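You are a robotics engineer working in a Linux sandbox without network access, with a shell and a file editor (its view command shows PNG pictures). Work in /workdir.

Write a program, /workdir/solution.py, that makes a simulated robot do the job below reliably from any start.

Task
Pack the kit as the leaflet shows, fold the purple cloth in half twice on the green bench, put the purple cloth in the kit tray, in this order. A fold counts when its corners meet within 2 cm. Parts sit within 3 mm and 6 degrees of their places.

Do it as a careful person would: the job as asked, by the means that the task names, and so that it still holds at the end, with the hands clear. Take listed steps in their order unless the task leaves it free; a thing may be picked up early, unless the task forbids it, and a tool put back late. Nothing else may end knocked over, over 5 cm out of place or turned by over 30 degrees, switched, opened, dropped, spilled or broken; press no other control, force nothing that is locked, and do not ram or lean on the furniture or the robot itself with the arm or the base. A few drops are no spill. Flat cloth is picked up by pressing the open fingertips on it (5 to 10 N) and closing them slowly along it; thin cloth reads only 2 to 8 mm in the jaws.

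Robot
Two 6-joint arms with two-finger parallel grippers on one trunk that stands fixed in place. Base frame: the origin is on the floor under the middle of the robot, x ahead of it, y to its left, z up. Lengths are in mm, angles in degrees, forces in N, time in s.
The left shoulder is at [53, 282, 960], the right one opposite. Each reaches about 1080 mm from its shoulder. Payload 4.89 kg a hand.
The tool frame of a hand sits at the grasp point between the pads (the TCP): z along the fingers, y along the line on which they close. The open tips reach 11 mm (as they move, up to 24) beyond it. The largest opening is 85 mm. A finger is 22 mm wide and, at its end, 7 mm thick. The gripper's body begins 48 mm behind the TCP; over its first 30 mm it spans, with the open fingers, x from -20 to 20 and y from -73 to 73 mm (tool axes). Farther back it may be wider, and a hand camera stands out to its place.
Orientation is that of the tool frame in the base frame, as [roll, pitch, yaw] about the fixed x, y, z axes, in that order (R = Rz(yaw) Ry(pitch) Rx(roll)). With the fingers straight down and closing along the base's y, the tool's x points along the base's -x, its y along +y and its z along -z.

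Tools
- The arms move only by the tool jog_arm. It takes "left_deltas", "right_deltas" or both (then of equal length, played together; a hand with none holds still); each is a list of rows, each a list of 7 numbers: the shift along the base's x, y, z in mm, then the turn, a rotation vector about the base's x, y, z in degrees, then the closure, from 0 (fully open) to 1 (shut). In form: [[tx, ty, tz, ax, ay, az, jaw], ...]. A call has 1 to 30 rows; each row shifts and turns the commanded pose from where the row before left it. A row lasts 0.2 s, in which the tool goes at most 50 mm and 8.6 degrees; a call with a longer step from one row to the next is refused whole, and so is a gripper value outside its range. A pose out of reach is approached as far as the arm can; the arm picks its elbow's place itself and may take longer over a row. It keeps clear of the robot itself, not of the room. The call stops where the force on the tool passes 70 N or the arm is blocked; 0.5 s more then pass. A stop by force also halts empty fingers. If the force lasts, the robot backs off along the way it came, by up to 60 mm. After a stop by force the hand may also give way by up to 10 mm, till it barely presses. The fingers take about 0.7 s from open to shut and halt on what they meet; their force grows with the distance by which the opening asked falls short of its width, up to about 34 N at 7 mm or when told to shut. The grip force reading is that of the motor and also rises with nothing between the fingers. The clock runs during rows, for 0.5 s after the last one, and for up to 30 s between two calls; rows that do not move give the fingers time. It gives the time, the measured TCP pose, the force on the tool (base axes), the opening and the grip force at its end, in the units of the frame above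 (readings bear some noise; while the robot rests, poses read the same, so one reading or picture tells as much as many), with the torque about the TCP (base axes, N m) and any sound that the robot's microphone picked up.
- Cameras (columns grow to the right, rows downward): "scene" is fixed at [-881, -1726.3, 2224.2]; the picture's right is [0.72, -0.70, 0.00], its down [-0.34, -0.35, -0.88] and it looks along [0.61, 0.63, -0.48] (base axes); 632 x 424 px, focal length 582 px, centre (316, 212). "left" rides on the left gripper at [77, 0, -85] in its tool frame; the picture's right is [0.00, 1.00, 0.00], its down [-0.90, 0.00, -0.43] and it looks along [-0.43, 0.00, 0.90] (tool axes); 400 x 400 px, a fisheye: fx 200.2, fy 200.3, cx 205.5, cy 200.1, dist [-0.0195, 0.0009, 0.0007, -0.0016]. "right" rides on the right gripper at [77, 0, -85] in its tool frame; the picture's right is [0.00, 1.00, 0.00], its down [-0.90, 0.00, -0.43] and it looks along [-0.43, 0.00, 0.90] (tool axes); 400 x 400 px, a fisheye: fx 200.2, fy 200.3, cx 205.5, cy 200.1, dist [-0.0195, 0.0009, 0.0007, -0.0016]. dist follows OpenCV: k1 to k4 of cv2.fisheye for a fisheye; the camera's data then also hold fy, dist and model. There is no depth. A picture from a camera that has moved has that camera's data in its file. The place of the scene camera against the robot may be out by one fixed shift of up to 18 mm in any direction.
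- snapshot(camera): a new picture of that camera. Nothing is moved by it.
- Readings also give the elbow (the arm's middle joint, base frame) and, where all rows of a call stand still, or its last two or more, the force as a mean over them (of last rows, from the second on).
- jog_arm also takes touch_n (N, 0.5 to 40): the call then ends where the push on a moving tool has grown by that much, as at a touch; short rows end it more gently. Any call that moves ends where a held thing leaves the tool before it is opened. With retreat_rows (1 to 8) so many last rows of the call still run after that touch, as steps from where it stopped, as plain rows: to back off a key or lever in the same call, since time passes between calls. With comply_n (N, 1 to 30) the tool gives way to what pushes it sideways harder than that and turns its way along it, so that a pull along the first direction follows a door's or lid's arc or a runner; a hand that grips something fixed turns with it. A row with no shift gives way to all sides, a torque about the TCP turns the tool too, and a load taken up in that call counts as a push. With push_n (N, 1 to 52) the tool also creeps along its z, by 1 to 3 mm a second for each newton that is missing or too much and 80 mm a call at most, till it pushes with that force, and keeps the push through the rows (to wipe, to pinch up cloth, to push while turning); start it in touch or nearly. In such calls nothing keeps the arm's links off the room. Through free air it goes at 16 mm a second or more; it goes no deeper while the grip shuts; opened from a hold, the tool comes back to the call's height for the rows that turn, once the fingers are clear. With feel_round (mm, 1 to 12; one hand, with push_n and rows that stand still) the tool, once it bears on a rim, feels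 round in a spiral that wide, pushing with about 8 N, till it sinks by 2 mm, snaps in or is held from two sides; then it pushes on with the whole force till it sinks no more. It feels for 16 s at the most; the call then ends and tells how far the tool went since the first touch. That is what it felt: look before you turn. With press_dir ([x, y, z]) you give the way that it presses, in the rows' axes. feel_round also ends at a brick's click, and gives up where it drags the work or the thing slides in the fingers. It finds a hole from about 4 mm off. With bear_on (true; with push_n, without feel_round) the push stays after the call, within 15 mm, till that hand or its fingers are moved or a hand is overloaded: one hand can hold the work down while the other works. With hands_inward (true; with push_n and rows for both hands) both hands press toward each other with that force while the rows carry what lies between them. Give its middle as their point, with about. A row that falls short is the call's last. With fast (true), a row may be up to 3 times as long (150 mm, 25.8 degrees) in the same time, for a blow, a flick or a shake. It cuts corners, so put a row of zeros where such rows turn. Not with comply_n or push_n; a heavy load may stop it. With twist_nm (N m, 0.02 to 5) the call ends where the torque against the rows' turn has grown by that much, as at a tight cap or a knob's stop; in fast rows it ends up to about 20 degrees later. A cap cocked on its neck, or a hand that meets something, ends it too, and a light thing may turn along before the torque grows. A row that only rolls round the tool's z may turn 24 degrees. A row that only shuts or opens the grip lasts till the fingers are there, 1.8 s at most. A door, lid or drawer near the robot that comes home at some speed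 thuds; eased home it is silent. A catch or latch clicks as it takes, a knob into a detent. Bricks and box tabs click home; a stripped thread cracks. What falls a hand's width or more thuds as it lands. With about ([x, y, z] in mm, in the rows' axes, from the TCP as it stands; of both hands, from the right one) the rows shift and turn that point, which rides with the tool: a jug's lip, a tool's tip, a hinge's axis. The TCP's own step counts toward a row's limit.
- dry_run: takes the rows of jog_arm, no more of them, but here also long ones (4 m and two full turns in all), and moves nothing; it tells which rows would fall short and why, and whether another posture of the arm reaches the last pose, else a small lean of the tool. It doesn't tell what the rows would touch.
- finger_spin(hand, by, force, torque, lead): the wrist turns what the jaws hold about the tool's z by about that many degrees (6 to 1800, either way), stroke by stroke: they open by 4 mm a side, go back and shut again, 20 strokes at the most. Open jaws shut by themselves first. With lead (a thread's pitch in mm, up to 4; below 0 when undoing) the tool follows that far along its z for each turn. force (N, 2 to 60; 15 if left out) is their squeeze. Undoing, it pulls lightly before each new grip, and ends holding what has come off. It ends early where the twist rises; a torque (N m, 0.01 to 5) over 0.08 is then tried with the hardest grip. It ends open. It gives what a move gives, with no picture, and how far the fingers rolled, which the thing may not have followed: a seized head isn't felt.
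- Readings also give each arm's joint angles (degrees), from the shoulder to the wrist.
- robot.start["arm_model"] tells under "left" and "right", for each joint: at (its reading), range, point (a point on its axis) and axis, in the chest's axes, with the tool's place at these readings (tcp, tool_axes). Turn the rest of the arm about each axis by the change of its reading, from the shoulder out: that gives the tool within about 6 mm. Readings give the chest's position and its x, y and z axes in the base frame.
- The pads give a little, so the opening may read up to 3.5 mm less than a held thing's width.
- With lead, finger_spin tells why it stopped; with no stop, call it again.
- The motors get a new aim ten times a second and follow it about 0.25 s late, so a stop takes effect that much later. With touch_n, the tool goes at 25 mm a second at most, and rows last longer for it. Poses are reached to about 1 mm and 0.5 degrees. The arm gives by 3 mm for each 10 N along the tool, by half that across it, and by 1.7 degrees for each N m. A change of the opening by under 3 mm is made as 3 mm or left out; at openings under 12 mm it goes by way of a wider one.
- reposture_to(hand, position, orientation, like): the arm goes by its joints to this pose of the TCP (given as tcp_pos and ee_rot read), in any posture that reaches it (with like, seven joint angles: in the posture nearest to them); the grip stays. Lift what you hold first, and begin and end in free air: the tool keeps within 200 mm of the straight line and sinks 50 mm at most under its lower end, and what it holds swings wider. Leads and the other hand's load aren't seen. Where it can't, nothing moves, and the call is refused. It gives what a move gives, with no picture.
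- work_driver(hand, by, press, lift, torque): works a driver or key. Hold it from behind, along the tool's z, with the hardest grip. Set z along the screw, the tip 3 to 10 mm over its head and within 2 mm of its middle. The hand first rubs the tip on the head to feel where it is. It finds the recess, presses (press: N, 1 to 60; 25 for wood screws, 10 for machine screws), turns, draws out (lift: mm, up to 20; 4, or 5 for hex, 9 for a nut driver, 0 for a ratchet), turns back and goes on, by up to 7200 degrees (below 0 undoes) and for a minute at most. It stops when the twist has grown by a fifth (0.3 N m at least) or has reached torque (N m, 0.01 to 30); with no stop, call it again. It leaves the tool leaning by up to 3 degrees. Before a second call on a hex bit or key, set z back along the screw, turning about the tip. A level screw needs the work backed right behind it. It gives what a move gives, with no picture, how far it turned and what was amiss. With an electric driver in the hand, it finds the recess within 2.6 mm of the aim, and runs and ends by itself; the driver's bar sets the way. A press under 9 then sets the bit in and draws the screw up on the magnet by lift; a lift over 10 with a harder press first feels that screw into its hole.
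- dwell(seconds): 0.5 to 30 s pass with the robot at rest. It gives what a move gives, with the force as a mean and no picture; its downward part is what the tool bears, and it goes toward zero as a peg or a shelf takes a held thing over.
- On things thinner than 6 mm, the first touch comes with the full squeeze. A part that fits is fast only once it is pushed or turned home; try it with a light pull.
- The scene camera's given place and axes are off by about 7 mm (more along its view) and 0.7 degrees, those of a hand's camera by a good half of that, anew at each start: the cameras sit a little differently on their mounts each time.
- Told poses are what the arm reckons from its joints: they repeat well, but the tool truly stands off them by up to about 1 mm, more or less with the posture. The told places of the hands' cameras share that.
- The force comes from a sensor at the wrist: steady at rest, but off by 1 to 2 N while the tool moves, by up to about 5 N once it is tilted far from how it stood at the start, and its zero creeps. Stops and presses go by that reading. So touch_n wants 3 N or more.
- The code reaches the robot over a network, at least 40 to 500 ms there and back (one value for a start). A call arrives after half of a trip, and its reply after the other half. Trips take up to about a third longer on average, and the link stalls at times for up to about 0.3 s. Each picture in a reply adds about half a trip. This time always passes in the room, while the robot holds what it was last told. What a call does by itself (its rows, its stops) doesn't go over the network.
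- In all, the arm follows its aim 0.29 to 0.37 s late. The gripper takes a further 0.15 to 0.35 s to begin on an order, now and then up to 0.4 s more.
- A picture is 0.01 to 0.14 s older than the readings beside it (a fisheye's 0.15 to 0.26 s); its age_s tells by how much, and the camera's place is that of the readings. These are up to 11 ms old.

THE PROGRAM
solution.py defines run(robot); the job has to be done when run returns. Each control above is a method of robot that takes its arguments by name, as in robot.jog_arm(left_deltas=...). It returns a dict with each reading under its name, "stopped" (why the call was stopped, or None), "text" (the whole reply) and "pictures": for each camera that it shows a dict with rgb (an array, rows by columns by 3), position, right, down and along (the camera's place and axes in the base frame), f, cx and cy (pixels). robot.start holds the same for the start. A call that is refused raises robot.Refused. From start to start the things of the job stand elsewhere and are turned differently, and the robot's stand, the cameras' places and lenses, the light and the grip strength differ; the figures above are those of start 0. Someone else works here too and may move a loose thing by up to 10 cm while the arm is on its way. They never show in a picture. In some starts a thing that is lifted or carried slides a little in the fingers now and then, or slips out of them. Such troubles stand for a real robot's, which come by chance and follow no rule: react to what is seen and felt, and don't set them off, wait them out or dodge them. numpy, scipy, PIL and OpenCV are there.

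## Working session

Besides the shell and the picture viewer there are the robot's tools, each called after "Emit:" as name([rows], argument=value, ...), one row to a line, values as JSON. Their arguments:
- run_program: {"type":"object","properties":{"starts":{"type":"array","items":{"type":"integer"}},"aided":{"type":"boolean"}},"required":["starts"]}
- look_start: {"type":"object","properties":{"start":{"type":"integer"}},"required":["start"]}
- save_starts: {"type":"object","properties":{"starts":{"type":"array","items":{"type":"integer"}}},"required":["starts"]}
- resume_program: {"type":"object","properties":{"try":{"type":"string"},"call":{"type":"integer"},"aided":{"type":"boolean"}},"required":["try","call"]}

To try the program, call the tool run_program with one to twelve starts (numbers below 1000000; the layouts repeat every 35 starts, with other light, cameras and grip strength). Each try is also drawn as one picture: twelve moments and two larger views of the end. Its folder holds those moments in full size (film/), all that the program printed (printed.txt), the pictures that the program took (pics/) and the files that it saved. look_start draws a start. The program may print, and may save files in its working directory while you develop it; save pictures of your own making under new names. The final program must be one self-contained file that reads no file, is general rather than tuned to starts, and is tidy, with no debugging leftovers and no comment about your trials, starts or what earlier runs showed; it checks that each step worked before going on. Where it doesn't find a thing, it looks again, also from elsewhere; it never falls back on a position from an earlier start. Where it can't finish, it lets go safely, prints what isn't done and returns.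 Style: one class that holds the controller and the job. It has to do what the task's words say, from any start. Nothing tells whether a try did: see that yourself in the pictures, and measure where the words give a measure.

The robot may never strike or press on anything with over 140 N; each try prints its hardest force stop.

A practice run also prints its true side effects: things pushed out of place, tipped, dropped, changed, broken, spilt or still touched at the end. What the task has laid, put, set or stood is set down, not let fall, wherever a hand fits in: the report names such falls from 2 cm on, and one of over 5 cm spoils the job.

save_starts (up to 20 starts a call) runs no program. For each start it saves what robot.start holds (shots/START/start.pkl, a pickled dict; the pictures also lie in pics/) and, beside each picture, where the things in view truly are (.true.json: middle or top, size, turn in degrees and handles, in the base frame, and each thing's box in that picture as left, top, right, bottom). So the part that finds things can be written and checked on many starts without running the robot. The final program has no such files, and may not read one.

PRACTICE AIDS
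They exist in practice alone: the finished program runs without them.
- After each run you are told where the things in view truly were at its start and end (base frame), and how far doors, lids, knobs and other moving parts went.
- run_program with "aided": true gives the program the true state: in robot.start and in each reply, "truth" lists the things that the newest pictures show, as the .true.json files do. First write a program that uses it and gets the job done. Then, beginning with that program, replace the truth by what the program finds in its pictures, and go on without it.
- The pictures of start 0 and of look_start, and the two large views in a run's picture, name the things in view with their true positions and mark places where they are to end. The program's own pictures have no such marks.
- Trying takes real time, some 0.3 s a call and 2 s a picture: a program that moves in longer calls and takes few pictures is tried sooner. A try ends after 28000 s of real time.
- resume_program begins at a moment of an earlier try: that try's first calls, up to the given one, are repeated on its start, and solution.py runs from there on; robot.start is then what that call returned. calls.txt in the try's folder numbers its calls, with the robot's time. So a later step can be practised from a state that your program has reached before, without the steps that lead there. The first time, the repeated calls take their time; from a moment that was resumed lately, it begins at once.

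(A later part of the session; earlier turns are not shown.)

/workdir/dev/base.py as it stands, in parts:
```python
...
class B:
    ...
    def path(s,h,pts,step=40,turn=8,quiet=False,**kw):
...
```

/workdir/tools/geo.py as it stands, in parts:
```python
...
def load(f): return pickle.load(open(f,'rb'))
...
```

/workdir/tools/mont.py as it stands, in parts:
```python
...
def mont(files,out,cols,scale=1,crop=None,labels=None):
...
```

```bash
cd /workdir && ls -la . dev tools && cat dev/m.py dev/w.py
```

```text
.:
total 44
drwxr-xr-x  9 agent agent 4096 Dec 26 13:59 .
drwxr-xr-x 22 root  root  4096 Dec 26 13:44 ..
drwxr-xr-x  2 agent agent 4096 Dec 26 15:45 dev
drwxr-xr-x  2 agent agent 4096 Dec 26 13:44 pics
drwxr-xr-x 45 agent agent 4096 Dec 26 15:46 runs
drwxr-xr-x 39 agent agent 4096 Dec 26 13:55 shots
-rw-r--r--  1 agent agent 5234 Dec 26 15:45 solution.py
drwxr-xr-x  3 agent agent 4096 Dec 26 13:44 start0
drwxr-xr-x  2 agent agent 4096 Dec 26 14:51 tmp
drwxr-xr-x  2 agent agent 4096 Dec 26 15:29 tools

dev:
total 108
drwxr-xr-x 2 agent agent 4096 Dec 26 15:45 .
drwxr-xr-x 9 agent agent 4096 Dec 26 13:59 ..
-rw-r--r-- 1 agent agent 5464 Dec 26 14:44 base.py
-rw-r--r-- 1 agent agent 1538 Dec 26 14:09 c1.py
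-rw-r--r-- 1 agent agent  653 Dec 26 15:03 c10.py
-rw-r--r-- 1 agent agent  276 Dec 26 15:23 c11.py
-rw-r--r-- 1 agent agent  778 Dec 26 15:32 c12.py
-rw-r--r-- 1 agent agent 3838 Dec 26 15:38 c13.py
-rw-r--r-- 1 agent agent  877 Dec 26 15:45 c14.py
-rw-r--r-- 1 agent agent 1561 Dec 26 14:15 c2.py
-rw-r--r-- 1 agent agent 1105 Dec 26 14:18 c3.py
-rw-r--r-- 1 agent agent 1737 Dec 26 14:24 c4.py
-rw-r--r-- 1 agent agent 1876 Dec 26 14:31 c5.py
-rw-r--r-- 1 agent agent 3250 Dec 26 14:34 c6.py
-rw-r--r-- 1 agent agent 1190 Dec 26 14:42 c7.py
-rw-r--r-- 1 agent agent  701 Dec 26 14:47 c8.py
-rw-r--r-- 1 agent agent 3478 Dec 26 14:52 c9.py
-rw-r--r-- 1 agent agent 1486 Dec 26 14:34 cl.py
-rw-r--r-- 1 agent agent 1058 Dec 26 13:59 e1.py
-rw-r--r-- 1 agent agent 1248 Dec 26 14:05 e2.py
-rw-r--r-- 1 agent agent 4889 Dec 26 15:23 f1.py
-rw-r--r-- 1 agent agent 4357 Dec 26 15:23 m.py
-rw-r--r-- 1 agent agent  943 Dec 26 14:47 pn.py
-rw-r--r-- 1 agent agent 1514 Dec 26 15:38 w.py

tools:
total 28
drwxr-xr-x 2 agent agent 4096 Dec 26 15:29 .
drwxr-xr-x 9 agent agent 4096 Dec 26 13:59 ..
-rw-r--r-- 1 agent agent 1143 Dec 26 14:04 geo.py
-rw-r--r-- 1 agent agent  824 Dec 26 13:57 mont.py
-rw-r--r-- 1 agent agent  637 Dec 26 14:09 vw.py
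-rw-r--r-- 1 agent agent  502 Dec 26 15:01 vw2.py
-rw-r--r-- 1 agent agent  928 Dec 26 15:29 vw3.py
import numpy as np, pickle, time
from scipy.spatial.transform import Rotation as Rot
DOWN=np.diag([-1.,1.,-1.]); CAM=np.array([77.,0,-85.]); H=('left','right')
def rz(a): return Rot.from_euler('z',a,degrees=True).as_matrix()
def ry(a): return Rot.from_euler('y',a,degrees=True).as_matrix()
def about(v,a): return Rot.from_rotvec(np.asarray(v,float)*a,degrees=True).as_matrix()
def att(psi,tilt,roll): return rz(psi)@ry(-tilt)@rz(roll)@DOWN
def unit(v): return v/np.linalg.norm(v)
def P3(p,z): return np.array([p[0],p[1],z],float)
def ang(d): return np.degrees(np.arctan2(d[1],d[0]))
def ik(h,p,R):
    sg=1 if h=='left' else -1
    z=R[:,2]; W=np.array(p,float)-241.8*z-np.array([60,420*sg,960])
    az=np.arctan2(W[1],W[0])+sg*np.arcsin(133.7/np.hypot(W[0],W[1]))
    e=np.array([np.cos(az),np.sin(az),0]); n=np.array([-e[1],e[0],0])
    a=np.cross(z,n); a/=np.linalg.norm(a)
    W1=W-100*a
    return np.hypot(W1@e,W1[2]),-np.degrees(np.arctan2(R[:,1]@a,-R[:,0]@a))*sg,np.degrees(az)
def tcp(tip,R):
    low=-R[:,0]*np.clip(R[2,0]/.2,-1,1)*11
    return np.array(tip,float)-R[:,2]*24-low
class B:
    def __init__(s,robot):
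        s.r=robot; s.last=robot.start; s.n=0
        s.jaw={h:(0. if robot.start[h+'_finger_gap']>80 else 1. if robot.start[h+'_grip_force']>10 else 1-robot.start[h+'_finger_gap']/85) for h in H}
    def pose(s,h):
        return np.array(s.last[h+'_tcp_pos']),Rot.from_euler('xyz',s.last[h+'_ee_rot'],degrees=True).as_matrix()
    def move(s,segs,step=40,turn=8,**kw):
        hs=[h for h in H if any(h in g for g in segs)]; st={h:[*s.pose(h),s.jaw[h]] for h in hs}; rows={h:[] for h in hs}
        for seg in segs:
            n=seg.get('n',1); goal={}
            for h in hs:
                p0,R0,j0=st[h]; p,R,g=seg.get(h,(None,None,None))
                p=p0 if p is None else np.array(p,float); R=R0 if R is None else R; j=j0 if g is None else 1-g/85
                w=Rot.from_matrix(R@R0.T).as_rotvec(degrees=True)
                n=int(max(n,np.ceil(np.linalg.norm(p-p0)/step),np.ceil(np.linalg.norm(w)/turn))); goal[h]=(p,R,j,w)
            for h in hs:
                p0,R0,j0=st[h]; p,R,j,w=goal[h]
                rows[h]+=[[*map(float,(p-p0)/n),*map(float,w/n),float(j0+(j-j0)*(k+1)/n)] for k in range(n)]; st[h]=[p,R,j]
        for i in range(0,len(rows[hs[0]]),30):
            s.last=s.r.jog_arm(**{h+'_deltas':rows[h][i:i+30] for h in hs},**kw)
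            o=[k for k in s.last if 'reach' in k]
            if o: print('REACH',o)
            if s.last['stopped']: print('STOP',s.last['stopped'][:90])
            if s.last['stopped'] or o: break
        for h in hs: s.jaw[h]=st[h][2]
    def tips(s,seq,**kw): s.move([{h:(tcp(*w[h]),w[h][1],None) for h in w} for w in seq],**kw)
    def snap(s,c,tag=''):
        r=s.r.snapshot(camera=c); s.n+=1
        d=dict(r['pictures'][c]); d['tag']=tag; d['cam']=c; d['truth']=r.get('truth')
        d['read']={k:v for k,v in s.last.items() if k not in('pictures','truth','text','arm_model')}
        pickle.dump(d,open(f'v{s.n:03d}_{c}_{tag}.pkl','wb')); s.pic=d
        return r
    def truth(s,name,r=None,key='centre'):
        for t in (r or s.r.start)['truth']:
            if t['name']==name and key in t: return t
    def cloth(s,c,tag):
        t=s.truth('purple cloth',s.snap(c,tag))
        if t is None: print('no cloth'); return
        C=np.array(t['own_corners']); print('  ',tag,C.astype(int).tolist(),'top',t['top_z'],'open',t['lies_open']); return C
    def rd(b,hs,tag):
        if tag in ('pressed','closed','eased','lift') and (tag!='pressed' or min(b.last[h+'_contact_force'][2] for h in hs)>5): return
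        print(f"   {tag} t{b.last['time']:.0f}",*[f"|z {b.last[h+'_tcp_pos'][2]:.1f} g {b.last[h+'_finger_gap']} gf {b.last[h+'_grip_force']:.0f} Fz {b.last[h+'_contact_force'][2]}" for h in hs])
    def press(b,pts,A,g,f,z=745):
        b.move([{h:(tcp(P3(pts[h],z+45),A[h]),A[h],g) for h in pts},{h:(tcp(P3(pts[h],z),A[h]),A[h],None) for h in pts}])
        b.move([{**{h:(None,None,None) for h in pts},'n':10}],push_n=f,press_dir=[0,0,-1]); b.rd(pts,'pressed')
    def pinch(b,pts,A,g,f,n=6,z=745):
        b.press(pts,A,g,f,z)
        b.move([{**{h:(None,None,0) for h in pts},'n':n}],push_n=f,press_dir=[0,0,-1]); b.rd(pts,'closed')
        b.move([{**{h:(b.pose(h)[0]+[0,0,4],None,None) for h in pts},'n':3},{'n':2}]); b.rd(pts,'eased')
def lean(pts,psi,pitch=0):
    for t in range(10,50,2):
        R=ry(-pitch)@att(psi,t,-180)
        if all(ik('right',tcp(p,R),R)[0]<803 for p in pts): break
    return t
def world(b):
    C=np.array(b.truth('purple cloth')['own_corners'])[:,:2]; tr=b.truth('kit tray'); E=b.truth('green bench',key='top')['top'][0]-283
    K=np.array(tr['centre'][:2])+np.array([[145,112],[145,-112],[-145,112],[-145,-112]])@rz(tr['yaw'])[:2,:2].T
    return C,E,K[:,1].max()
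def drag(b,oh):
    h='left'; C,E,wall=world(b)
    c=C.mean(0); yaw=ang(C[0]+C[3]-C[1]-C[2])-90; c2=np.array([E+132-oh,wall+145])
    p=c+rz(yaw)[:2,:2]@[-60,0]; q=c2+[-60,0]
    b.press({h:p},{h:att(yaw,0,0)},80,7,z=737)
    b.move([{h:(P3(q,b.pose(h)[0][2]),att(0,0,0),None)}],step=12,turn=3,push_n=7,press_dir=[0,0,-1])
    b.move([{h:(P3(q,800),None,None)},{h:(P3(c2+[20,0],900),None,85)}])
    return b.cloth(h,'drag')
def layout(b):
    k=tuple(int(v) for v in b.truth('kit tray')['centre'][:2]); return LAY[k]
LAY={(782, 114): 0, (843, 102): 1, (779, 111): 2, (780, 107): 3, (783, 128): 4, (769, 120): 5, (830, 59): 6, (823, 48): 7, (781, 61): 8, (763, 101): 9, (791, 38): 10, (838, 61): 11, (835, 112): 12, (783, 112): 13, (772, 44): 14, (786, 93): 15, (771, 57): 16, (786, 123): 17, (831, 72): 18, (794, 153): 19, (825, 70): 20, (772, 56): 21, (789, 42): 22, (814, 53): 23, (782, 113): 24, (821, 39): 25, (792, 72): 26, (783, 138): 27, (817, 42): 28, (770, 111): 29, (789, 61): 30, (815, 64): 31, (780, 91): 32, (829, 66): 33, (780, 122): 34}
```

```bash
cd /workdir && cat dev/c13.py dev/c12.py dev/c14.py dev/f1.py; cat tools/geo.py tools/vw3.py tools/vw2.py
```

```text
def flip(b,sw,g=40,a=16,s=18,short=42,zend=747,op=30):
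    C,E,wall=world(b)
    NL,NR,FR,FL=C; d=unit(NL-NR); psi=ang(d)
    pts={'left':NL+a*unit(FL-NL)-s*d,'right':NR+a*unit(FR-NR)+s*d}; W=np.linalg.norm(pts['left']-pts['right'])
    y={'right':wall+18+s}; y['left']=y['right']+W
    t=lean([P3(pts['right'],740)],psi); t2=max(t,lean([[E+190,y['right'],740]],90))
    A={'left':att(psi-180,8,0),'right':att(psi,t,-180)}; A1={'left':att(-90,8,0),'right':att(90,t,-180)}
    b.move([{'right':([620,-150,1000],att(0,0,-60),None),'left':([700,480,920],att(-45,0,0),None)},{'right':([620,50,960],att(60,t,-160),None)},{h:(tcp(P3(pts[h],880),A[h]),A[h],None) for h in H}])
    b.pinch(pts,A,g,8)
    b.tips([{h:(P3(pts[h]-[10,0],765),A[h]) for h in H},{h:([E-50,y[h],800],A1[h]) for h in H}],step=15)
    C=b.cloth('right','d')[:,:2]; far={'left':C[3]+[0,-s],'right':C[2]+[0,s]}; seq=[]
    R=(264-short)/2-7
    for u in np.linspace(.3,1,8):
        seq.append({h:([far[h][0]-short-R-R*np.cos(np.pi*u),y[h]+(far[h][1]-y[h])*u,zend+.8*R*np.sin(np.pi*u)],A1[h] if h=='left' else att(90,t+(t2-t)*min(1,u*1.3),-180)) for h in H})
    b.tips(seq,step=15); b.cloth('left','laid')
    b.move([{**{h:(None,None,op) for h in H},'n':3}])
    b.move([{h:(b.pose(h)[0]+np.array(w)*[1,1 if h=='left' else -1,1],None,None) for h in H} for w in sw],step=10)
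    b.move([{'left':([E+110,(y['left']+y['right'])/2,890],att(0,0,0),85),'right':([600,-50,950],att(60,20,-180),None)}])
    return b.cloth('left','f1')
def mid1(b,g=32,s=20,dx=(0,0),pitch=45):
    _,E,wall=world(b); C=drag(b,-4)[:,:2]; d=unit(C[0]+C[3]-C[1]-C[2]); psi=ang(d); n=np.array([d[1],-d[0]])
    pts={'left':(C[0]+C[3])/2-d*(s+2)+n*dx[0],'right':(C[1]+C[2])/2+d*(s-2)+n*dx[1]}
    t=lean([P3(pts['right'],740)],psi)
    A={'left':att(psi-180,8,0),'right':att(psi,t,-180)}
    b.move([{'right':([620,-150,1000],att(0,0,-60),None),'left':([700,480,920],att(-45,0,0),None)},{'right':([620,50,960],att(60,t,-160),None)},{h:(tcp(P3(pts[h],800),A[h]),A[h],None) for h in H}])
    b.pinch(pts,A,g,8)
    def w(dx,z,l): return {h:(P3(pts[h]+n*(30+dx),z),about(P3(d,0),-l)@A[h]) for h in H}
    b.tips([w(-30,760,0)],step=15); D=b.cloth('left','bite')[:,:2]; print('     moved',((D-C)@n).round())
    b.tips([w(-20,800,8),w(0,885,20)],step=15); b.cloth('left','hang')
    b.tips([w(0,858,20),w(-50,836,30),w(-115,772,pitch),w(-135,750,pitch)],step=15); b.cloth('left','laid')
    b.move([{**{h:(None,None,16) for h in H},'n':2}])
    b.move([{h:(b.pose(h)[0]+P3(-n*25,6),None,None) for h in H},{h:(b.pose(h)[0]+P3(-n*40,60),None,None) for h in H}],step=15)
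    b.move([{'left':(P3([E+110,C[:,1].mean()],890),att(0,0,0),85),'right':([600,-50,950],att(60,20,-180),None)}])
    return b.cloth('left','f1')
def fold2(b,C,side,g=40,bias=0,inn=50,pitch=35):
    h='left'; C=C[:,:2]; d=unit(C[0]+C[3]-C[1]-C[2]); n=np.array([d[1],-d[0]]); A=att(ang(n),0,0)
    p=C.mean(0)+n*inn*side+d*bias
    b.pinch({h:p},{h:A},g,9,z=746); b.tips([{h:(P3(p,760),A)}],step=15); b.rd([h],'up'); D=b.cloth(h,'bite2')[:,:2]; print('     moved',((D-C)@d).round(),'dist',((D-p)@d).round())
    p=p+n*25
    b.tips([{h:(P3(p,885),A)}],step=15); b.cloth(h,'hang2')
    b.tips([{h:(P3(p+d*x,z),about(P3(n,0),-l)@A)} for x,z,l in ((-10,885,0),(-20,852,5),(35,832,15),(105,772,pitch),(125,752,pitch))],step=15)
    b.move([{h:(None,None,20),'n':2}]); q=b.pose(h)[0]
    b.move([{h:(q+P3(d*25,8),None,None)},{h:(q+P3(d*35,50),None,None)}],step=15)
    b.move([{h:(P3(p+d*70+n*50,880),A,85)}]); return b.cloth(h,'f2')
def run(robot):
    b=B(robot); k=layout(b)
    if k in (15,10,14):
        sw={15:[[50,0,0],[60,0,40]],10:[[45,12,3],[55,15,40]],14:[[50,0,6],[60,0,40]]}[k]
        C=flip(b,sw); fold2(b,C,-1)
    else:
        C=mid1(b,**{16:dict(),21:dict(dx=(4,4),s=14),22:dict(dx=(-4,-4),s=14)}[k]); fold2(b,C,-1,bias=-4)
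def run(robot):
    b=B(robot); h='left'; C=b.cloth(h,'s')[:,:2]; k=C[2]; A=att(0,0,0); d=np.array([0,1.]); n=np.array([1.,0])
    t=b.truth('kit tray'); c=np.array([727.,99]); yaw=-6
    p=k-n*58+d*92
    b.pinch({h:p},{h:A},44,9,z=748); b.rd([h],'got'); b.cloth(h,'got')
    b.tips([{h:(P3(p-d*25,800),A)},{h:(P3(p-d*70,905),A)}],step=12); b.rd([h],'up'); b.cloth(h,'hang3')
    A=att(yaw,0,0); d=A[:2,1]; n=np.array([d[1],-d[0]]); p=c-d*70
    b.tips([{h:(P3(p+d*x,z),A)} for x,z in ((20,905),(-10,870),(0,850),(50,830),(100,780),(115,757))],step=12); b.cloth(h,'laid3')
    b.move([{h:(None,None,30),'n':3}]); q=b.pose(h)[0]
    b.move([{h:(q+P3(d*15,10),None,None)},{h:(q+P3(d*20,50),None,None)}],step=15)
    b.move([{h:(P3(c+n*30,880),None,85)}]); return b.cloth(h,'f3')
def run(robot):
    b=B(robot); h='left'; C=b.cloth(h,'s')[:,:2]; A=att(0,0,0)
    for k,sg in ((0,-1),(1,1)):
        p=C[k]+[-12,sg*10]
        if k==1:
            b.move([{h:(tcp(P3(p-[40,0],800),A),A,0)},{h:(tcp(P3(p-[40,0],748),A),A,0)},{h:(tcp(P3(p+[15,0],748),A),A,0)}],step=12); p=p+[15,0]
            b.move([{h:(None,None,None),'n':10}],push_n=12,press_dir=[0,0,-1])
        else: b.press({h:p},{h:A},0,12,z=746)
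        b.move([{h:(None,None,None),'n':8}],push_n=12,press_dir=[0,0,-1]); b.rd([h],'iron')
        b.move([{h:(tcp(P3(p,800),A),A,0)}]); b.cloth(h,f'iron{k}')
    C=b.cloth(h,'s')[:,:2]; p=C.mean(0)+[-40,0]
    for z in (745,743.5,742):
        b.move([{h:(tcp(P3(p,770),A),A,0)},{h:(tcp(P3(p,z),A),A,0)},{'n':2}],step=10); b.rd([h],f'z{z}')
        b.move([{h:(tcp(P3(p+[15,0],z),A),A,0)},{h:(tcp(P3(p+[15,0],790),A),A,0)}],step=6); b.cloth(h,'slid')
def lean(pts,psi,pitch=0):
    for t in range(10,50,2):
        R=ry(-pitch)@att(psi,t,-180)
        if all(ik('right',tcp(p,R),R)[0]<803 for p in pts): break
    return t
def world(b):
    C=np.array(b.truth('purple cloth')['own_corners'])[:,:2]; tr=b.truth('kit tray'); E=b.truth('green bench',key='top')['top'][0]-283
    K=np.array(tr['centre'][:2])+np.array([[145,112],[145,-112],[-145,112],[-145,-112]])@rz(tr['yaw'])[:2,:2].T
    return C,E,K[:,1].max()
def fold1(b,g=40,a=17,s=18,low=25,zend=757,over=8,off=30):
    C,E,wall=world(b)
    NL,NR,FR,FL=C; d=unit(NL-NR); psi=ang(d)
    pts={'left':NL+a*unit(FL-NL)-s*d,'right':NR+a*unit(FR-NR)+s*d}; W=np.linalg.norm(pts['left']-pts['right'])
    y={'right':wall+25+s}; y['left']=y['right']+W
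    t=max(lean([P3(pts['right'],740)],psi),lean([[E+160,y['right'],840],[E+40,y['right'],990]],90,20))
    A={'left':att(psi-180,8,0),'right':att(psi,t,-180)}; A2={'left':att(-90,8,0),'right':att(90,t,-180)}
    b.move([{'right':([620,-150,1000],att(0,0,-60),None),'left':([700,480,920],att(-45,0,0),None)},{'right':([620,50,960],att(60,t,-160),None)},{h:(tcp(P3(pts[h],880),A[h]),A[h],None) for h in H}])
    b.pinch(pts,A,g,8)
    b.tips([{h:(P3(pts[h],790),A[h]) for h in H}],step=15)
    def w(x,z,l): return {h:([E+x,y[h],z-(low if h=='right' else 0)],ry(-l)@A2[h]) for h in H}
    b.tips([w(20,900,0),w(20,1000,10)],step=20); b.rd(H,'up'); b.cloth('left','hang')
    b.tips([w(10,982,10),w(55,957,15),w(160,852,20)],step=15); C=b.cloth('left','apex')[:,:2]
    end={'left':C[3]+[off,-s],'right':C[2]+[off,s]}; m=(end['left']+end['right'])/2; d=unit(end['left']-end['right']); end={'left':m+d*W/2,'right':m-d*W/2}
    b.tips([{h:(P3(end[h]+[x,0],z),ry(-l)@A2[h]) for h in H} for x,z,l in ((60,825,15),(20,795,5),(-over,775,0),(0,zend,0))],step=15); b.cloth('left','laid')
    b.move([{**{h:(None,None,50) for h in H},'n':4}])
    b.move([{h:(b.pose(h)[0]+[0,0,50],None,None) for h in H}],step=15)
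    b.move([{'left':([E+110,(y['left']+y['right'])/2,890],att(0,0,0),85),'right':([600,-50,950],att(60,20,-180),None)}])
    return b.cloth('left','f1')
def drag(b,oh):
    h='left'; C,E,wall=world(b)
    c=C.mean(0); yaw=ang(C[0]+C[3]-C[1]-C[2])-90; c2=np.array([E+132-oh,wall+145])
    p=c+rz(yaw)[:2,:2]@[-60,0]; q=c2+[-60,0]
    b.press({h:p},{h:att(yaw,0,0)},80,7,z=737)
    b.move([{h:(P3(q,b.pose(h)[0][2]),att(0,0,0),None)}],step=12,turn=3,push_n=7,press_dir=[0,0,-1])
    b.move([{h:(P3(q,800),None,None)},{h:(P3(c2+[20,0],900),None,85)}])
    return b.cloth(h,'drag')
def mid1(b,g=40,s=20,dx=(0,0)):
    _,E,wall=world(b); C=drag(b,-4)[:,:2]; d=unit(C[0]+C[3]-C[1]-C[2]); psi=ang(d); n=np.array([d[1],-d[0]])
    pts={'left':(C[0]+C[3])/2-d*(s+2)+n*dx[0],'right':(C[1]+C[2])/2+d*(s-2)+n*dx[1]}
    t=lean([P3(pts['right'],740)],psi)
    A={'left':att(psi-180,8,0),'right':att(psi,t,-180)}
    b.move([{'right':([620,-150,1000],att(0,0,-60),None),'left':([700,480,920],att(-45,0,0),None)},{'right':([620,50,960],att(60,t,-160),None)},{h:(tcp(P3(pts[h],800),A[h]),A[h],None) for h in H}])
    b.pinch(pts,A,g,8)
    def w(dx,z,l): return {h:(P3(pts[h]+n*(20+dx),z),about(P3(d,0),-l)@A[h]) for h in H}
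    b.tips([w(-20,800,8),w(0,885,20)],step=15); b.rd(H,'up'); b.cloth('left','hang')
    b.tips([w(0,858,20),w(-50,836,20),w(-115,772,20),w(-135,750,20)],step=15); b.cloth('left','laid')
    b.move([{**{h:(None,None,30) for h in H},'n':3}])
    b.move([{h:(b.pose(h)[0]+P3(-n*15,10),None,None) for h in H},{h:(b.pose(h)[0]+P3(-n*20,60),None,None) for h in H}],step=15)
    b.move([{'left':(P3([E+110,C[:,1].mean()],890),att(0,0,0),85),'right':([600,-50,950],att(60,20,-180),None)}])
    return b.cloth('left','f1')
def fold2(b,C,side,g=44):
    h='left'; C=C[:,:2]; d=unit(C[0]+C[3]-C[1]-C[2]); n=np.array([d[1],-d[0]]); A=att(ang(n),0,0)
    p=C.mean(0)+n*50*side
    b.pinch({h:p},{h:A},g,9,z=747)
    p=p+n*25
    b.tips([{h:(P3(p,885),A)}],step=15); b.rd([h],'up'); b.cloth(h,'hang2')
    b.tips([{h:(P3(p+d*x,z),A)} for x,z in ((-10,885),(-20,848),(40,826),(110,770),(125,750))],step=15)
    b.move([{h:(None,None,30),'n':3}]); q=b.pose(h)[0]
    b.move([{h:(q+P3(d*15,10),None,None)},{h:(q+P3(d*20,50),None,None)}],step=15)
    b.move([{h:(P3(p+d*70+n*50,880),None,85)}]); return b.cloth(h,'f2')
def layout(b):
    k=tuple(int(v) for v in b.truth('kit tray')['centre'][:2]); return LAY[k]
LAY={(782, 114): 0, (843, 102): 1, (779, 111): 2, (780, 107): 3, (783, 128): 4, (769, 120): 5, (830, 59): 6, (823, 48): 7, (781, 61): 8, (763, 101): 9, (791, 38): 10, (838, 61): 11, (835, 112): 12, (783, 112): 13, (772, 44): 14, (786, 93): 15, (771, 57): 16, (786, 123): 17, (831, 72): 18, (794, 153): 19, (825, 70): 20, (772, 56): 21, (789, 42): 22, (814, 53): 23, (782, 113): 24, (821, 39): 25, (792, 72): 26, (783, 138): 27, (817, 42): 28, (770, 111): 29, (789, 61): 30, (815, 64): 31, (780, 91): 32, (829, 66): 33, (780, 122): 34}
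import numpy as np, cv2, pickle, json, glob
def project(p,P):
    R=np.array([p['right'],p['down'],p['along']]); q=(np.asarray(P,float)-p['position'])@R.T
    if 'dist' in p:
        r=np.hypot(q[...,0],q[...,1])+1e-9; th=np.arctan2(r,q[...,2]); k=p['dist']; t2=th*th
        td=th*(1+t2*(k[0]+t2*(k[1]+t2*(k[2]+t2*k[3]))))
        return np.stack([p['cx']+p['f']*td*q[...,0]/r,p['cy']+p['fy']*td*q[...,1]/r],-1)
    return np.stack([p['cx']+p['f']*q[...,0]/q[...,2],p['cy']+p['f']*q[...,1]/q[...,2]],-1)
def rect(p,c,z,yaw,w,h,s):
    a=np.radians(yaw); ex=np.array([np.cos(a),np.sin(a),0]); ey=np.array([-np.sin(a),np.cos(a),0])
    u=(np.arange(int(w*s))+.5)/s-w/2; v=h/2-(np.arange(int(h*s))+.5)/s
    P=np.array([c[0],c[1],z])+u[None,:,None]*ex+v[:,None,None]*ey
    uv=project(p,P).astype(np.float32)
    return cv2.remap(p['rgb'],uv[...,0],uv[...,1],cv2.INTER_CUBIC)
def load(f): return pickle.load(open(f,'rb'))
def truth(s):
    T={}
    for c in ('scene','left','right'):
        for t in json.load(open(f'/workdir/shots/{s%35}/pics/000_{c}.true.json'))['things']:
            T[t['name']+('^' if 'top' in t else '')]=t
    return T
import sys,glob; sys.path[:0]=['/workdir/tools']
from geo import *; from mont import mont
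# rectified views around the true cloth: vw3.py RUNPREFIX scale tags...
ims=[];labs=[]
ds=sorted(glob.glob(f'/workdir/runs/{sys.argv[1]}*'))
for tag in sys.argv[3:]:
    for d in ds:
        fs=sorted(glob.glob(f'{d}/v*_{tag}.pkl'))
        if not fs: ims.append(np.zeros((10,10,3),np.uint8)); labs.append('-'); continue
        p=load(fs[-1]); t=[t for t in p['truth'] if t['name']=='purple cloth'][0]; s=float(sys.argv[2]); c=t['centre']
        im=np.ascontiguousarray(rect(p,c,744,-90,300,200,s))
        for k,q in enumerate(t['own_corners']):
            cv2.circle(im,(int((150-(q[1]-c[1]))*s),int((100-(q[0]-c[0]))*s)),3,[(255,0,0),(255,255,0),(0,255,0),(0,255,255)][k],-1)
        ims.append(im); labs.append(d.split('/')[-1]+' '+tag)
mont(ims,'/workdir/tmp/a.png',min(len(ds),6) if len(ds)>1 else min(4,len(ims)),1,labels=labs)
import sys,glob; sys.path[:0]=['/workdir/tools']
from geo import *; from mont import mont
# vw2.py RUNPREFIX scale tags...
ims=[];labs=[];n=0
for d in sorted(glob.glob(f'/workdir/runs/{sys.argv[1]}*')):
    row=[]
    for tag in sys.argv[3:]:
        fs=sorted(glob.glob(f'{d}/v*_{tag}.pkl'))
        ims.append(load(fs[-1])['rgb'][20:330] if fs else np.zeros((310,400,3),np.uint8)); labs.append(d.split('/')[-1]+' '+tag)
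mont(ims,'/workdir/tmp/a.png',len(sys.argv[3:]),float(sys.argv[2]),labels=labs)
```

View /workdir/start0/pics/000_scene.png

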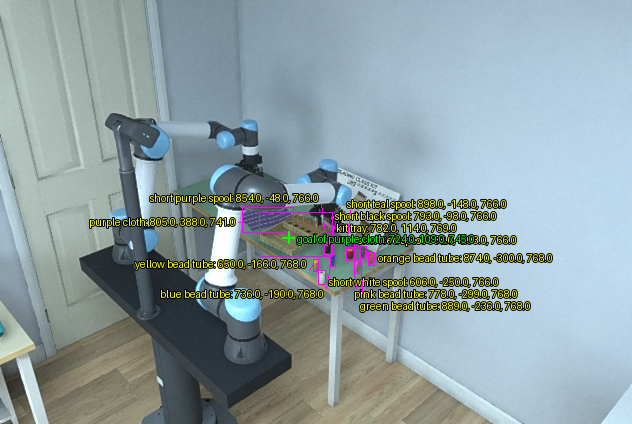

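```bash
cd /workdir && ls runs; cat tools/mont.py; cat dev/base.py dev/e1.py dev/e2.py; ls runs/004_start0 runs/005_start2; python -c "
import json
for t in json.load(open('shots/0/pics/000_scene.true.json'))['things']: print(t)"
```

```text
003_start31
004_start0
005_start2
006_start15
007_start15
008_start15
008_start16
008_start21
009_start16
009_start21
010_start15
010_start16
010_start21
011_start15
011_start16
011_start21
012_start15
013_start15
014_start15
015_start12
015_start15
015_start24
016_start15
017_start12
017_start15
017_start24
018_start12
018_start15
018_start24
019_start12
019_start15
019_start16
019_start21
019_start22
019_start24
020_start15
021_start10
021_start14
021_start15
021_start16
021_start21
021_start22
022_start15
import sys
from PIL import Image, ImageDraw
def mont(files,out,cols,scale=1,crop=None,labels=None):
    ims=[Image.open(f).convert('RGB') if isinstance(f,str) else Image.fromarray(f) for f in files]
    if crop: ims=[i.crop(crop) for i in ims]
    if scale!=1: ims=[i.resize((int(i.width*scale),int(i.height*scale)),Image.BICUBIC) for i in ims]
    w=max(i.width for i in ims);h=max(i.height for i in ims)
    rows=(len(ims)+cols-1)//cols
    M=Image.new('RGB',(w*cols,h*rows))
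    for k,i in enumerate(ims):
        lab=labels[k] if labels else (files[k][-32:] if isinstance(files[k],str) else str(k))
        d=ImageDraw.Draw(i); d.text((3,3),str(lab),fill=(255,255,0))
        M.paste(i,(k%cols*w,k//cols*h))
    M.save(out)
if __name__=='__main__':
    mont(sys.argv[4:],sys.argv[1],int(sys.argv[2]),float(sys.argv[3]))
import numpy as np, pickle, time
from scipy.spatial.transform import Rotation as Rot
DOWN=np.diag([-1.,1.,-1.])
CAM=np.array([77.,0,-85.])
def rz(a): return Rot.from_euler('z',a,degrees=True).as_matrix()
def ry(a): return Rot.from_euler('y',a,degrees=True).as_matrix()
def rx(a): return Rot.from_euler('x',a,degrees=True).as_matrix()
def att(psi,tilt,roll): return rz(psi)@ry(-tilt)@rz(roll)@DOWN
def ik(h,p,R):
    sg=1 if h=='left' else -1
    z=R[:,2]; W=np.array(p,float)-241.8*z-np.array([60,420*sg,960])
    az=np.arctan2(W[1],W[0])+sg*np.arcsin(133.7/np.hypot(W[0],W[1]))
    e=np.array([np.cos(az),np.sin(az),0]); n=np.array([-e[1],e[0],0])
    a=np.cross(z,n); a/=np.linalg.norm(a)
    W1=W-100*a
    d=np.hypot(W1@e,W1[2])
    j7=-np.degrees(np.arctan2(R[:,1]@a,-R[:,0]@a))*sg
    return d,j7,np.degrees(az)
class B:
    def __init__(s,robot,a=None):
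        s.r=robot; s.last=robot.start; s.n=0
        s.a={h:s.infer(h) for h in ('left','right')}
        s.jaw={h:(0. if robot.start[h+'_finger_gap']>80 else 1-robot.start[h+'_finger_gap']/85) for h in ('left','right')}
    def infer(s,h):
        R=s.pose(h)[1]; z=R[:,2]; tilt=np.degrees(np.arccos(min(1,-z[2]))); psi=np.degrees(np.arctan2(z[1],z[0])) if tilt>1.5 else 0.
        M=(rz(psi)@ry(-tilt)).T@R@DOWN; roll=np.degrees(np.arctan2(M[1,0],M[0,0]))
        if h=='right' and roll>120: roll-=360
        return np.array([psi,tilt,roll])
    def pose(s,h):
        return np.array(s.last[h+'_tcp_pos']),Rot.from_euler('xyz',s.last[h+'_ee_rot'],degrees=True).as_matrix()
    def path(s,h,pts,step=40,turn=8,quiet=False,**kw):
        p0,R0=s.pose(h); a0=np.array(s.a[h],float); rows=[]; pp,RR=p0,R0; j0=s.jaw[h]
        for w in pts:
            p,a,jaw=w[:3]; n=w[3] if len(w)>3 else None
            p=p0 if p is None else np.array(p,float); a=a0 if a is None else np.array(a,float); jaw=j0 if jaw is None else jaw
            d=a-a0
            ang=np.hypot(d[1],abs(d[0]+d[2]) if max(a[1],a0[1])<1 else abs(d[0])+abs(d[2]))+1
            n=n or int(max(1,np.ceil(np.linalg.norm(p-p0)/step),np.ceil(ang/turn)))
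            for k in range(1,n+1):
                q=p0+(p-p0)*k/n; Q=att(*(a0+d*k/n))
                rows.append([*map(float,q-pp),*map(float,Rot.from_matrix(Q@RR.T).as_rotvec(degrees=True)),float(j0+(jaw-j0)*k/n if len(w)>4 else jaw)]); pp,RR=q,Q
            p0,a0,j0=p,a,jaw
        for i in range(0,len(rows),30):
            s.last=s.r.jog_arm(**{h+'_deltas':rows[i:i+30]},**kw)
            if s.last['stopped']: break
        s.jaw[h]=j0; s.a[h]=a0
        q,Q=s.pose(h)
        ex={k:v for k,v in s.last.items() if not k.startswith(('left_','right_','chest','left joints','right joints')) and k not in('pictures','truth','text','time','stopped')}
        if not quiet: print(f"{h[0]} t={s.last['time']:.1f} to {p0.round(1)} {a0.round(0)} err {(q-p0).round(1)} dR {np.degrees(Rot.from_matrix(Q@RR.T).magnitude()):.2f} F {s.last[h+'_contact_force']} gap {s.last[h+'_finger_gap']} gf {s.last[h+'_grip_force']} j7 {s.last[h+'_joint angles'][6]} {s.last['stopped'] or ''} {ex or ''}")
        return s.last
    def go(s,h,p=None,a=None,jaw=None,n=None,**kw):
        return s.path(h,[(p,a,jaw,n)],**kw)
    def snap(s,c,tag=''):
        r=s.r.snapshot(camera=c); s.n+=1
        d=dict(r['pictures'][c]); d['tag']=tag; d['cam']=c; d['truth']=r.get('truth')
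        d['read']={k:v for k,v in s.last.items() if k not in('pictures','truth','text','arm_model')}
        pickle.dump(d,open(f'v{s.n:03d}_{c}_{tag}.pkl','wb'))
        s.pic=d
        return r
    def cam_at(s,h,c,a,**kw):
        return s.go(h,np.array(c)-att(*a)@CAM,a,**kw)
    def truth(s,name,r=None):
        for t in (r or s.r.start)['truth']:
            if t['name']==name and 'centre' in t: return t
    def both(s,segs,step=40,turn=8,**kw):
        """segs: list of dict hand->(p,a,jaw), optional 'n'"""
        H=('left','right'); st={h:[*s.pose(h),np.array(s.a[h],float),s.jaw[h]] for h in H}; rows={h:[] for h in H}
        for seg in segs:
            n=seg.get('n',1); goal={}
            for h in H:
                p0,R0,a0,j0=st[h]; p,a,j=seg.get(h,(None,None,None))
                p=p0 if p is None else np.array(p,float); a=a0 if a is None else np.array(a,float); j=j0 if j is None else j
                d=a-a0; ang=np.hypot(d[1],abs(d[0])+abs(d[2]))+1
                n=int(max(n,np.ceil(np.linalg.norm(p-p0)/step),np.ceil(ang/turn))); goal[h]=(p,a,j)
            for h in H:
                p0,RR,a0,j0=st[h]; p,a,j=goal[h]; pp=p0
                for k in range(1,n+1):
                    q=p0+(p-p0)*k/n; Q=att(*(a0+(a-a0)*k/n))
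                    rows[h].append([*map(float,q-pp),*map(float,Rot.from_matrix(Q@RR.T).as_rotvec(degrees=True)),float(j0+(j-j0)*k/n)]); pp,RR=q,Q
                st[h]=[p,RR,a,j]
        for i in range(0,len(rows['left']),30):
            s.last=s.r.jog_arm(**{h+'_deltas':rows[h][i:i+30] for h in H},**kw)
            if s.last['stopped']: break
        ex={k:v for k,v in s.last.items() if not k.startswith(('left_','right_','chest','left joints','right joints')) and k not in('pictures','truth','text','time','stopped')}
        for h in H:
            s.a[h]=st[h][2]; s.jaw[h]=st[h][3]; q,Q=s.pose(h)
            print(f" {h[0]} t={s.last['time']:.1f} to {st[h][0].round(0)} {st[h][2].round(0)} err {(q-st[h][0]).round(1)} F {s.last[h+'_contact_force']} gap {s.last[h+'_finger_gap']}",end='|')
        print(str(ex)[:150] if ex else '')
        return s.last
def run(robot):
    b=B(robot)
    print(robot.start['truth'])
    tr=np.array(b.truth('kit tray')['centre']); cl=np.array(b.truth('purple cloth')['centre'])
    r=b.go('left',[650,450,1050]); print(r['text']); print(r.keys())
    b.cam_at('left',[cl[0],cl[1],1100],ry(25.5)@DOWN); r=b.snap('left','cloth'); print(r['text']); print(r.keys())
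    b.cam_at('right',[760,-170,1100],ry(25.5)@DOWN); b.snap('right','parts')
    b.cam_at('right',[760,-170,1000],ry(25.5)@DOWN); b.snap('right','parts')
    b.go('left',[600,550,1050],DOWN)
    b.cam_at('right',[800,-70,1050],ry(-10)@DOWN); b.snap('right','leaf')
    b.cam_at('right',[860,-110,960],ry(-10)@DOWN); b.snap('right','leaf')
    b.cam_at('right',[860,-110,960],ry(10)@DOWN); b.snap('right','leaf')
    b.cam_at('right',[tr[0],tr[1],1050],ry(25.5)@DOWN); b.snap('right','tray')
    b.cam_at('right',[tr[0]+70,tr[1],930],ry(25.5)@DOWN); b.snap('right','tray')
    b.cam_at('right',[tr[0]+20,tr[1],910],DOWN); b.snap('right','tray')
    b.go('right',jaw=1,n=5); b.snap('right','shut')
    b.snap('scene')
def run(robot):
    b=B(robot)
    t=b.truth('kit tray'); c=np.array(t['centre'][:2]); R=rz(t['yaw'])[:2,:2]
    T=lambda u,v,z: np.r_[c+R@[u,v],z]
    b.go('left',[550,550,1050])
    b.go('right',[700,-200,1000],(40,25,-180))
    for p,a in [((780,-170,1080),(25,25,-180)),((780,-170,960),(60,25,-180)),(T(0,0,1080),(40,25,-180)),(T(0,80,960),(40,30,-180)),(T(30,80,930),(70,30,-180)),(T(60,60,930),(100,25,-180)),(T(-42,110,950),(45,45,-180)),(T(42,110,930),(45,20,-180))]:
        b.cam_at('right',p,a); b.snap('right','v')
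    p=np.array(b.truth('short black spool')['centre']); a=(45,32,-180)
    b.go('right',[p[0],p[1],860],(70,32,-180),jaw=.4); b.snap('right','pre')
    b.go('right',[p[0],p[1],792]); b.snap('right','at')
    b.go('right',jaw=1); b.snap('right','shut')
    b.go('right',[p[0],p[1],880]); b.snap('right','held')
    b.go('right',T(0,110,870),a); b.snap('right','over'); b.snap('scene')
    b.cam_at('left',T(-200,-30,860),(-50,50,0)); b.snap('left','side')
    b.go('right',T(0,110,810),touch_n=4,step=5); b.snap('right','down'); b.snap('left','side')
    b.go('right',jaw=.45); r=b.snap('right','open');  b.snap('left','side')
    print(b.truth('short black spool',r))
    b.go('right',T(0,110,890)); b.snap('right','up')
runs/004_start0:
calls.txt
film
film.png
pics
printed.txt
solution.py
v001_left_cloth.pkl
v002_right_parts.pkl
v003_right_parts.pkl
v004_right_leaf.pkl
v005_right_leaf.pkl
v006_right_leaf.pkl
v007_right_tray.pkl
v008_right_tray.pkl
v009_right_tray.pkl
v010_right_shut.pkl
v011_scene_.pkl

runs/005_start2:
calls.txt
film
film.png
pics
printed.txt
solution.py
v001_right_v.pkl
v002_right_v.pkl
v003_right_v.pkl
v004_right_v.pkl
v005_right_v.pkl
v006_right_v.pkl
v007_right_v.pkl
v008_right_v.pkl
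v009_right_pre.pkl
v010_right_at.pkl
v011_right_shut.pkl
v012_right_held.pkl
v013_right_over.pkl
v014_scene_.pkl
v015_left_side.pkl
v016_right_down.pkl
v017_left_side.pkl
v018_right_open.pkl
v019_left_side.pkl
v020_right_up.pkl
{'name': 'kit tray', 'centre': [782.0, 114.0, 769.0], 'size': [224.0, 290.0, 58.0], 'yaw': -85.0, 'tilt': 0, 'foot_top_z': [740.0, 798.0], 'box': [259, 212, 332, 256]}
{'name': 'short black spool', 'centre': [793.0, -98.0, 766.0], 'size': [34.0, 34.0, 52.0], 'yaw': 95.0, 'tilt': 0, 'foot_top_z': [740.0, 792.0], 'box': [324, 242, 331, 255]}
{'name': 'short red spool', 'centre': [838.0, -203.0, 766.0], 'size': [34.0, 34.0, 52.0], 'yaw': -81.0, 'tilt': 0, 'foot_top_z': [740.0, 792.0], 'box': [346, 247, 354, 260]}
{'name': 'short teal spool', 'centre': [898.0, -148.0, 766.0], 'size': [34.0, 34.0, 52.0], 'yaw': 91.0, 'tilt': 0, 'foot_top_z': [740.0, 792.0], 'box': [347, 238, 354, 248]}
{'name': 'short purple spool', 'centre': [854.0, -48.0, 766.0], 'size': [34.0, 34.0, 52.0], 'yaw': 89.0, 'tilt': 0, 'foot_top_z': [740.0, 792.0], 'box': [325, 233, 332, 245]}
{'name': 'short white spool', 'centre': [606.0, -250.0, 766.0], 'size': [34.0, 34.0, 52.0], 'yaw': 70.0, 'tilt': 0, 'foot_top_z': [740.0, 792.0], 'box': [318, 270, 325, 284]}
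{'name': 'yellow bead tube', 'centre': [650.0, -166.0, 768.0], 'size': [24.0, 24.0, 56.0], 'yaw': -62.0, 'tilt': 0, 'foot_top_z': [740.0, 796.0], 'box': [313, 259, 318, 271]}
{'name': 'pink bead tube', 'centre': [778.0, -299.0, 768.0], 'size': [24.0, 24.0, 56.0], 'yaw': 33.0, 'tilt': 0, 'foot_top_z': [740.0, 796.0], 'box': [354, 260, 359, 273]}
{'name': 'blue bead tube', 'centre': [736.0, -190.0, 768.0], 'size': [24.0, 24.0, 56.0], 'yaw': -5.0, 'tilt': 0, 'foot_top_z': [740.0, 796.0], 'box': [330, 254, 335, 266]}
{'name': 'orange bead tube', 'centre': [874.0, -300.0, 768.0], 'size': [24.0, 24.0, 56.0], 'yaw': 96.0, 'tilt': 0, 'foot_top_z': [740.0, 796.0], 'box': [368, 252, 374, 265]}
{'name': 'green bead tube', 'centre': [889.0, -236.0, 768.0], 'size': [24.0, 24.0, 56.0], 'yaw': 24.0, 'tilt': 0, 'foot_top_z': [740.0, 796.0], 'box': [360, 246, 366, 258]}
{'name': 'purple cloth', 'centre': [805.0, 388.0, 741.0], 'corners': [[910.0, 244.0, 741.0], [950.0, 498.0, 741.0], [689.0, 545.0, 741.0], [650.0, 287.0, 741.0]], 'top_z': 744.0, 'own_corners': [[689.0, 545.0, 741.0], [650.0, 287.0, 741.0], [910.0, 244.0, 741.0], [950.0, 498.0, 741.0]], 'lies_open': 1.0, 'box': [242, 207, 293, 232]}
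{'name': 'green bench', 'top': [875.0, 310.0, 740.0], 'size': [1280.0, 530.0], 'yaw': -90.0}
{'name': 'kit tray', 'top': [724.0, 109.0, 745.0], 'size': [212.0, 160.0], 'yaw': -85.0}
```

```bash
cd /workdir && python - <<'E'
import sys,glob; sys.path[:0]=['tools']
from geo import *; from mont import mont
fs=sorted(glob.glob('runs/005_start2/v*_right_*.pkl'))[:12]
mont([load(f)['rgb'] for f in fs],'tmp/a.png',4,1.1,labels=[f[-18:] for f in fs])
fs=sorted(glob.glob('runs/004_start0/v*_right_*.pkl'))[:9]
mont([load(f)['rgb'] for f in fs],'tmp/b.png',3,1.3,labels=[f[-18:] for f in fs])
E
```

```text
(no output)
```

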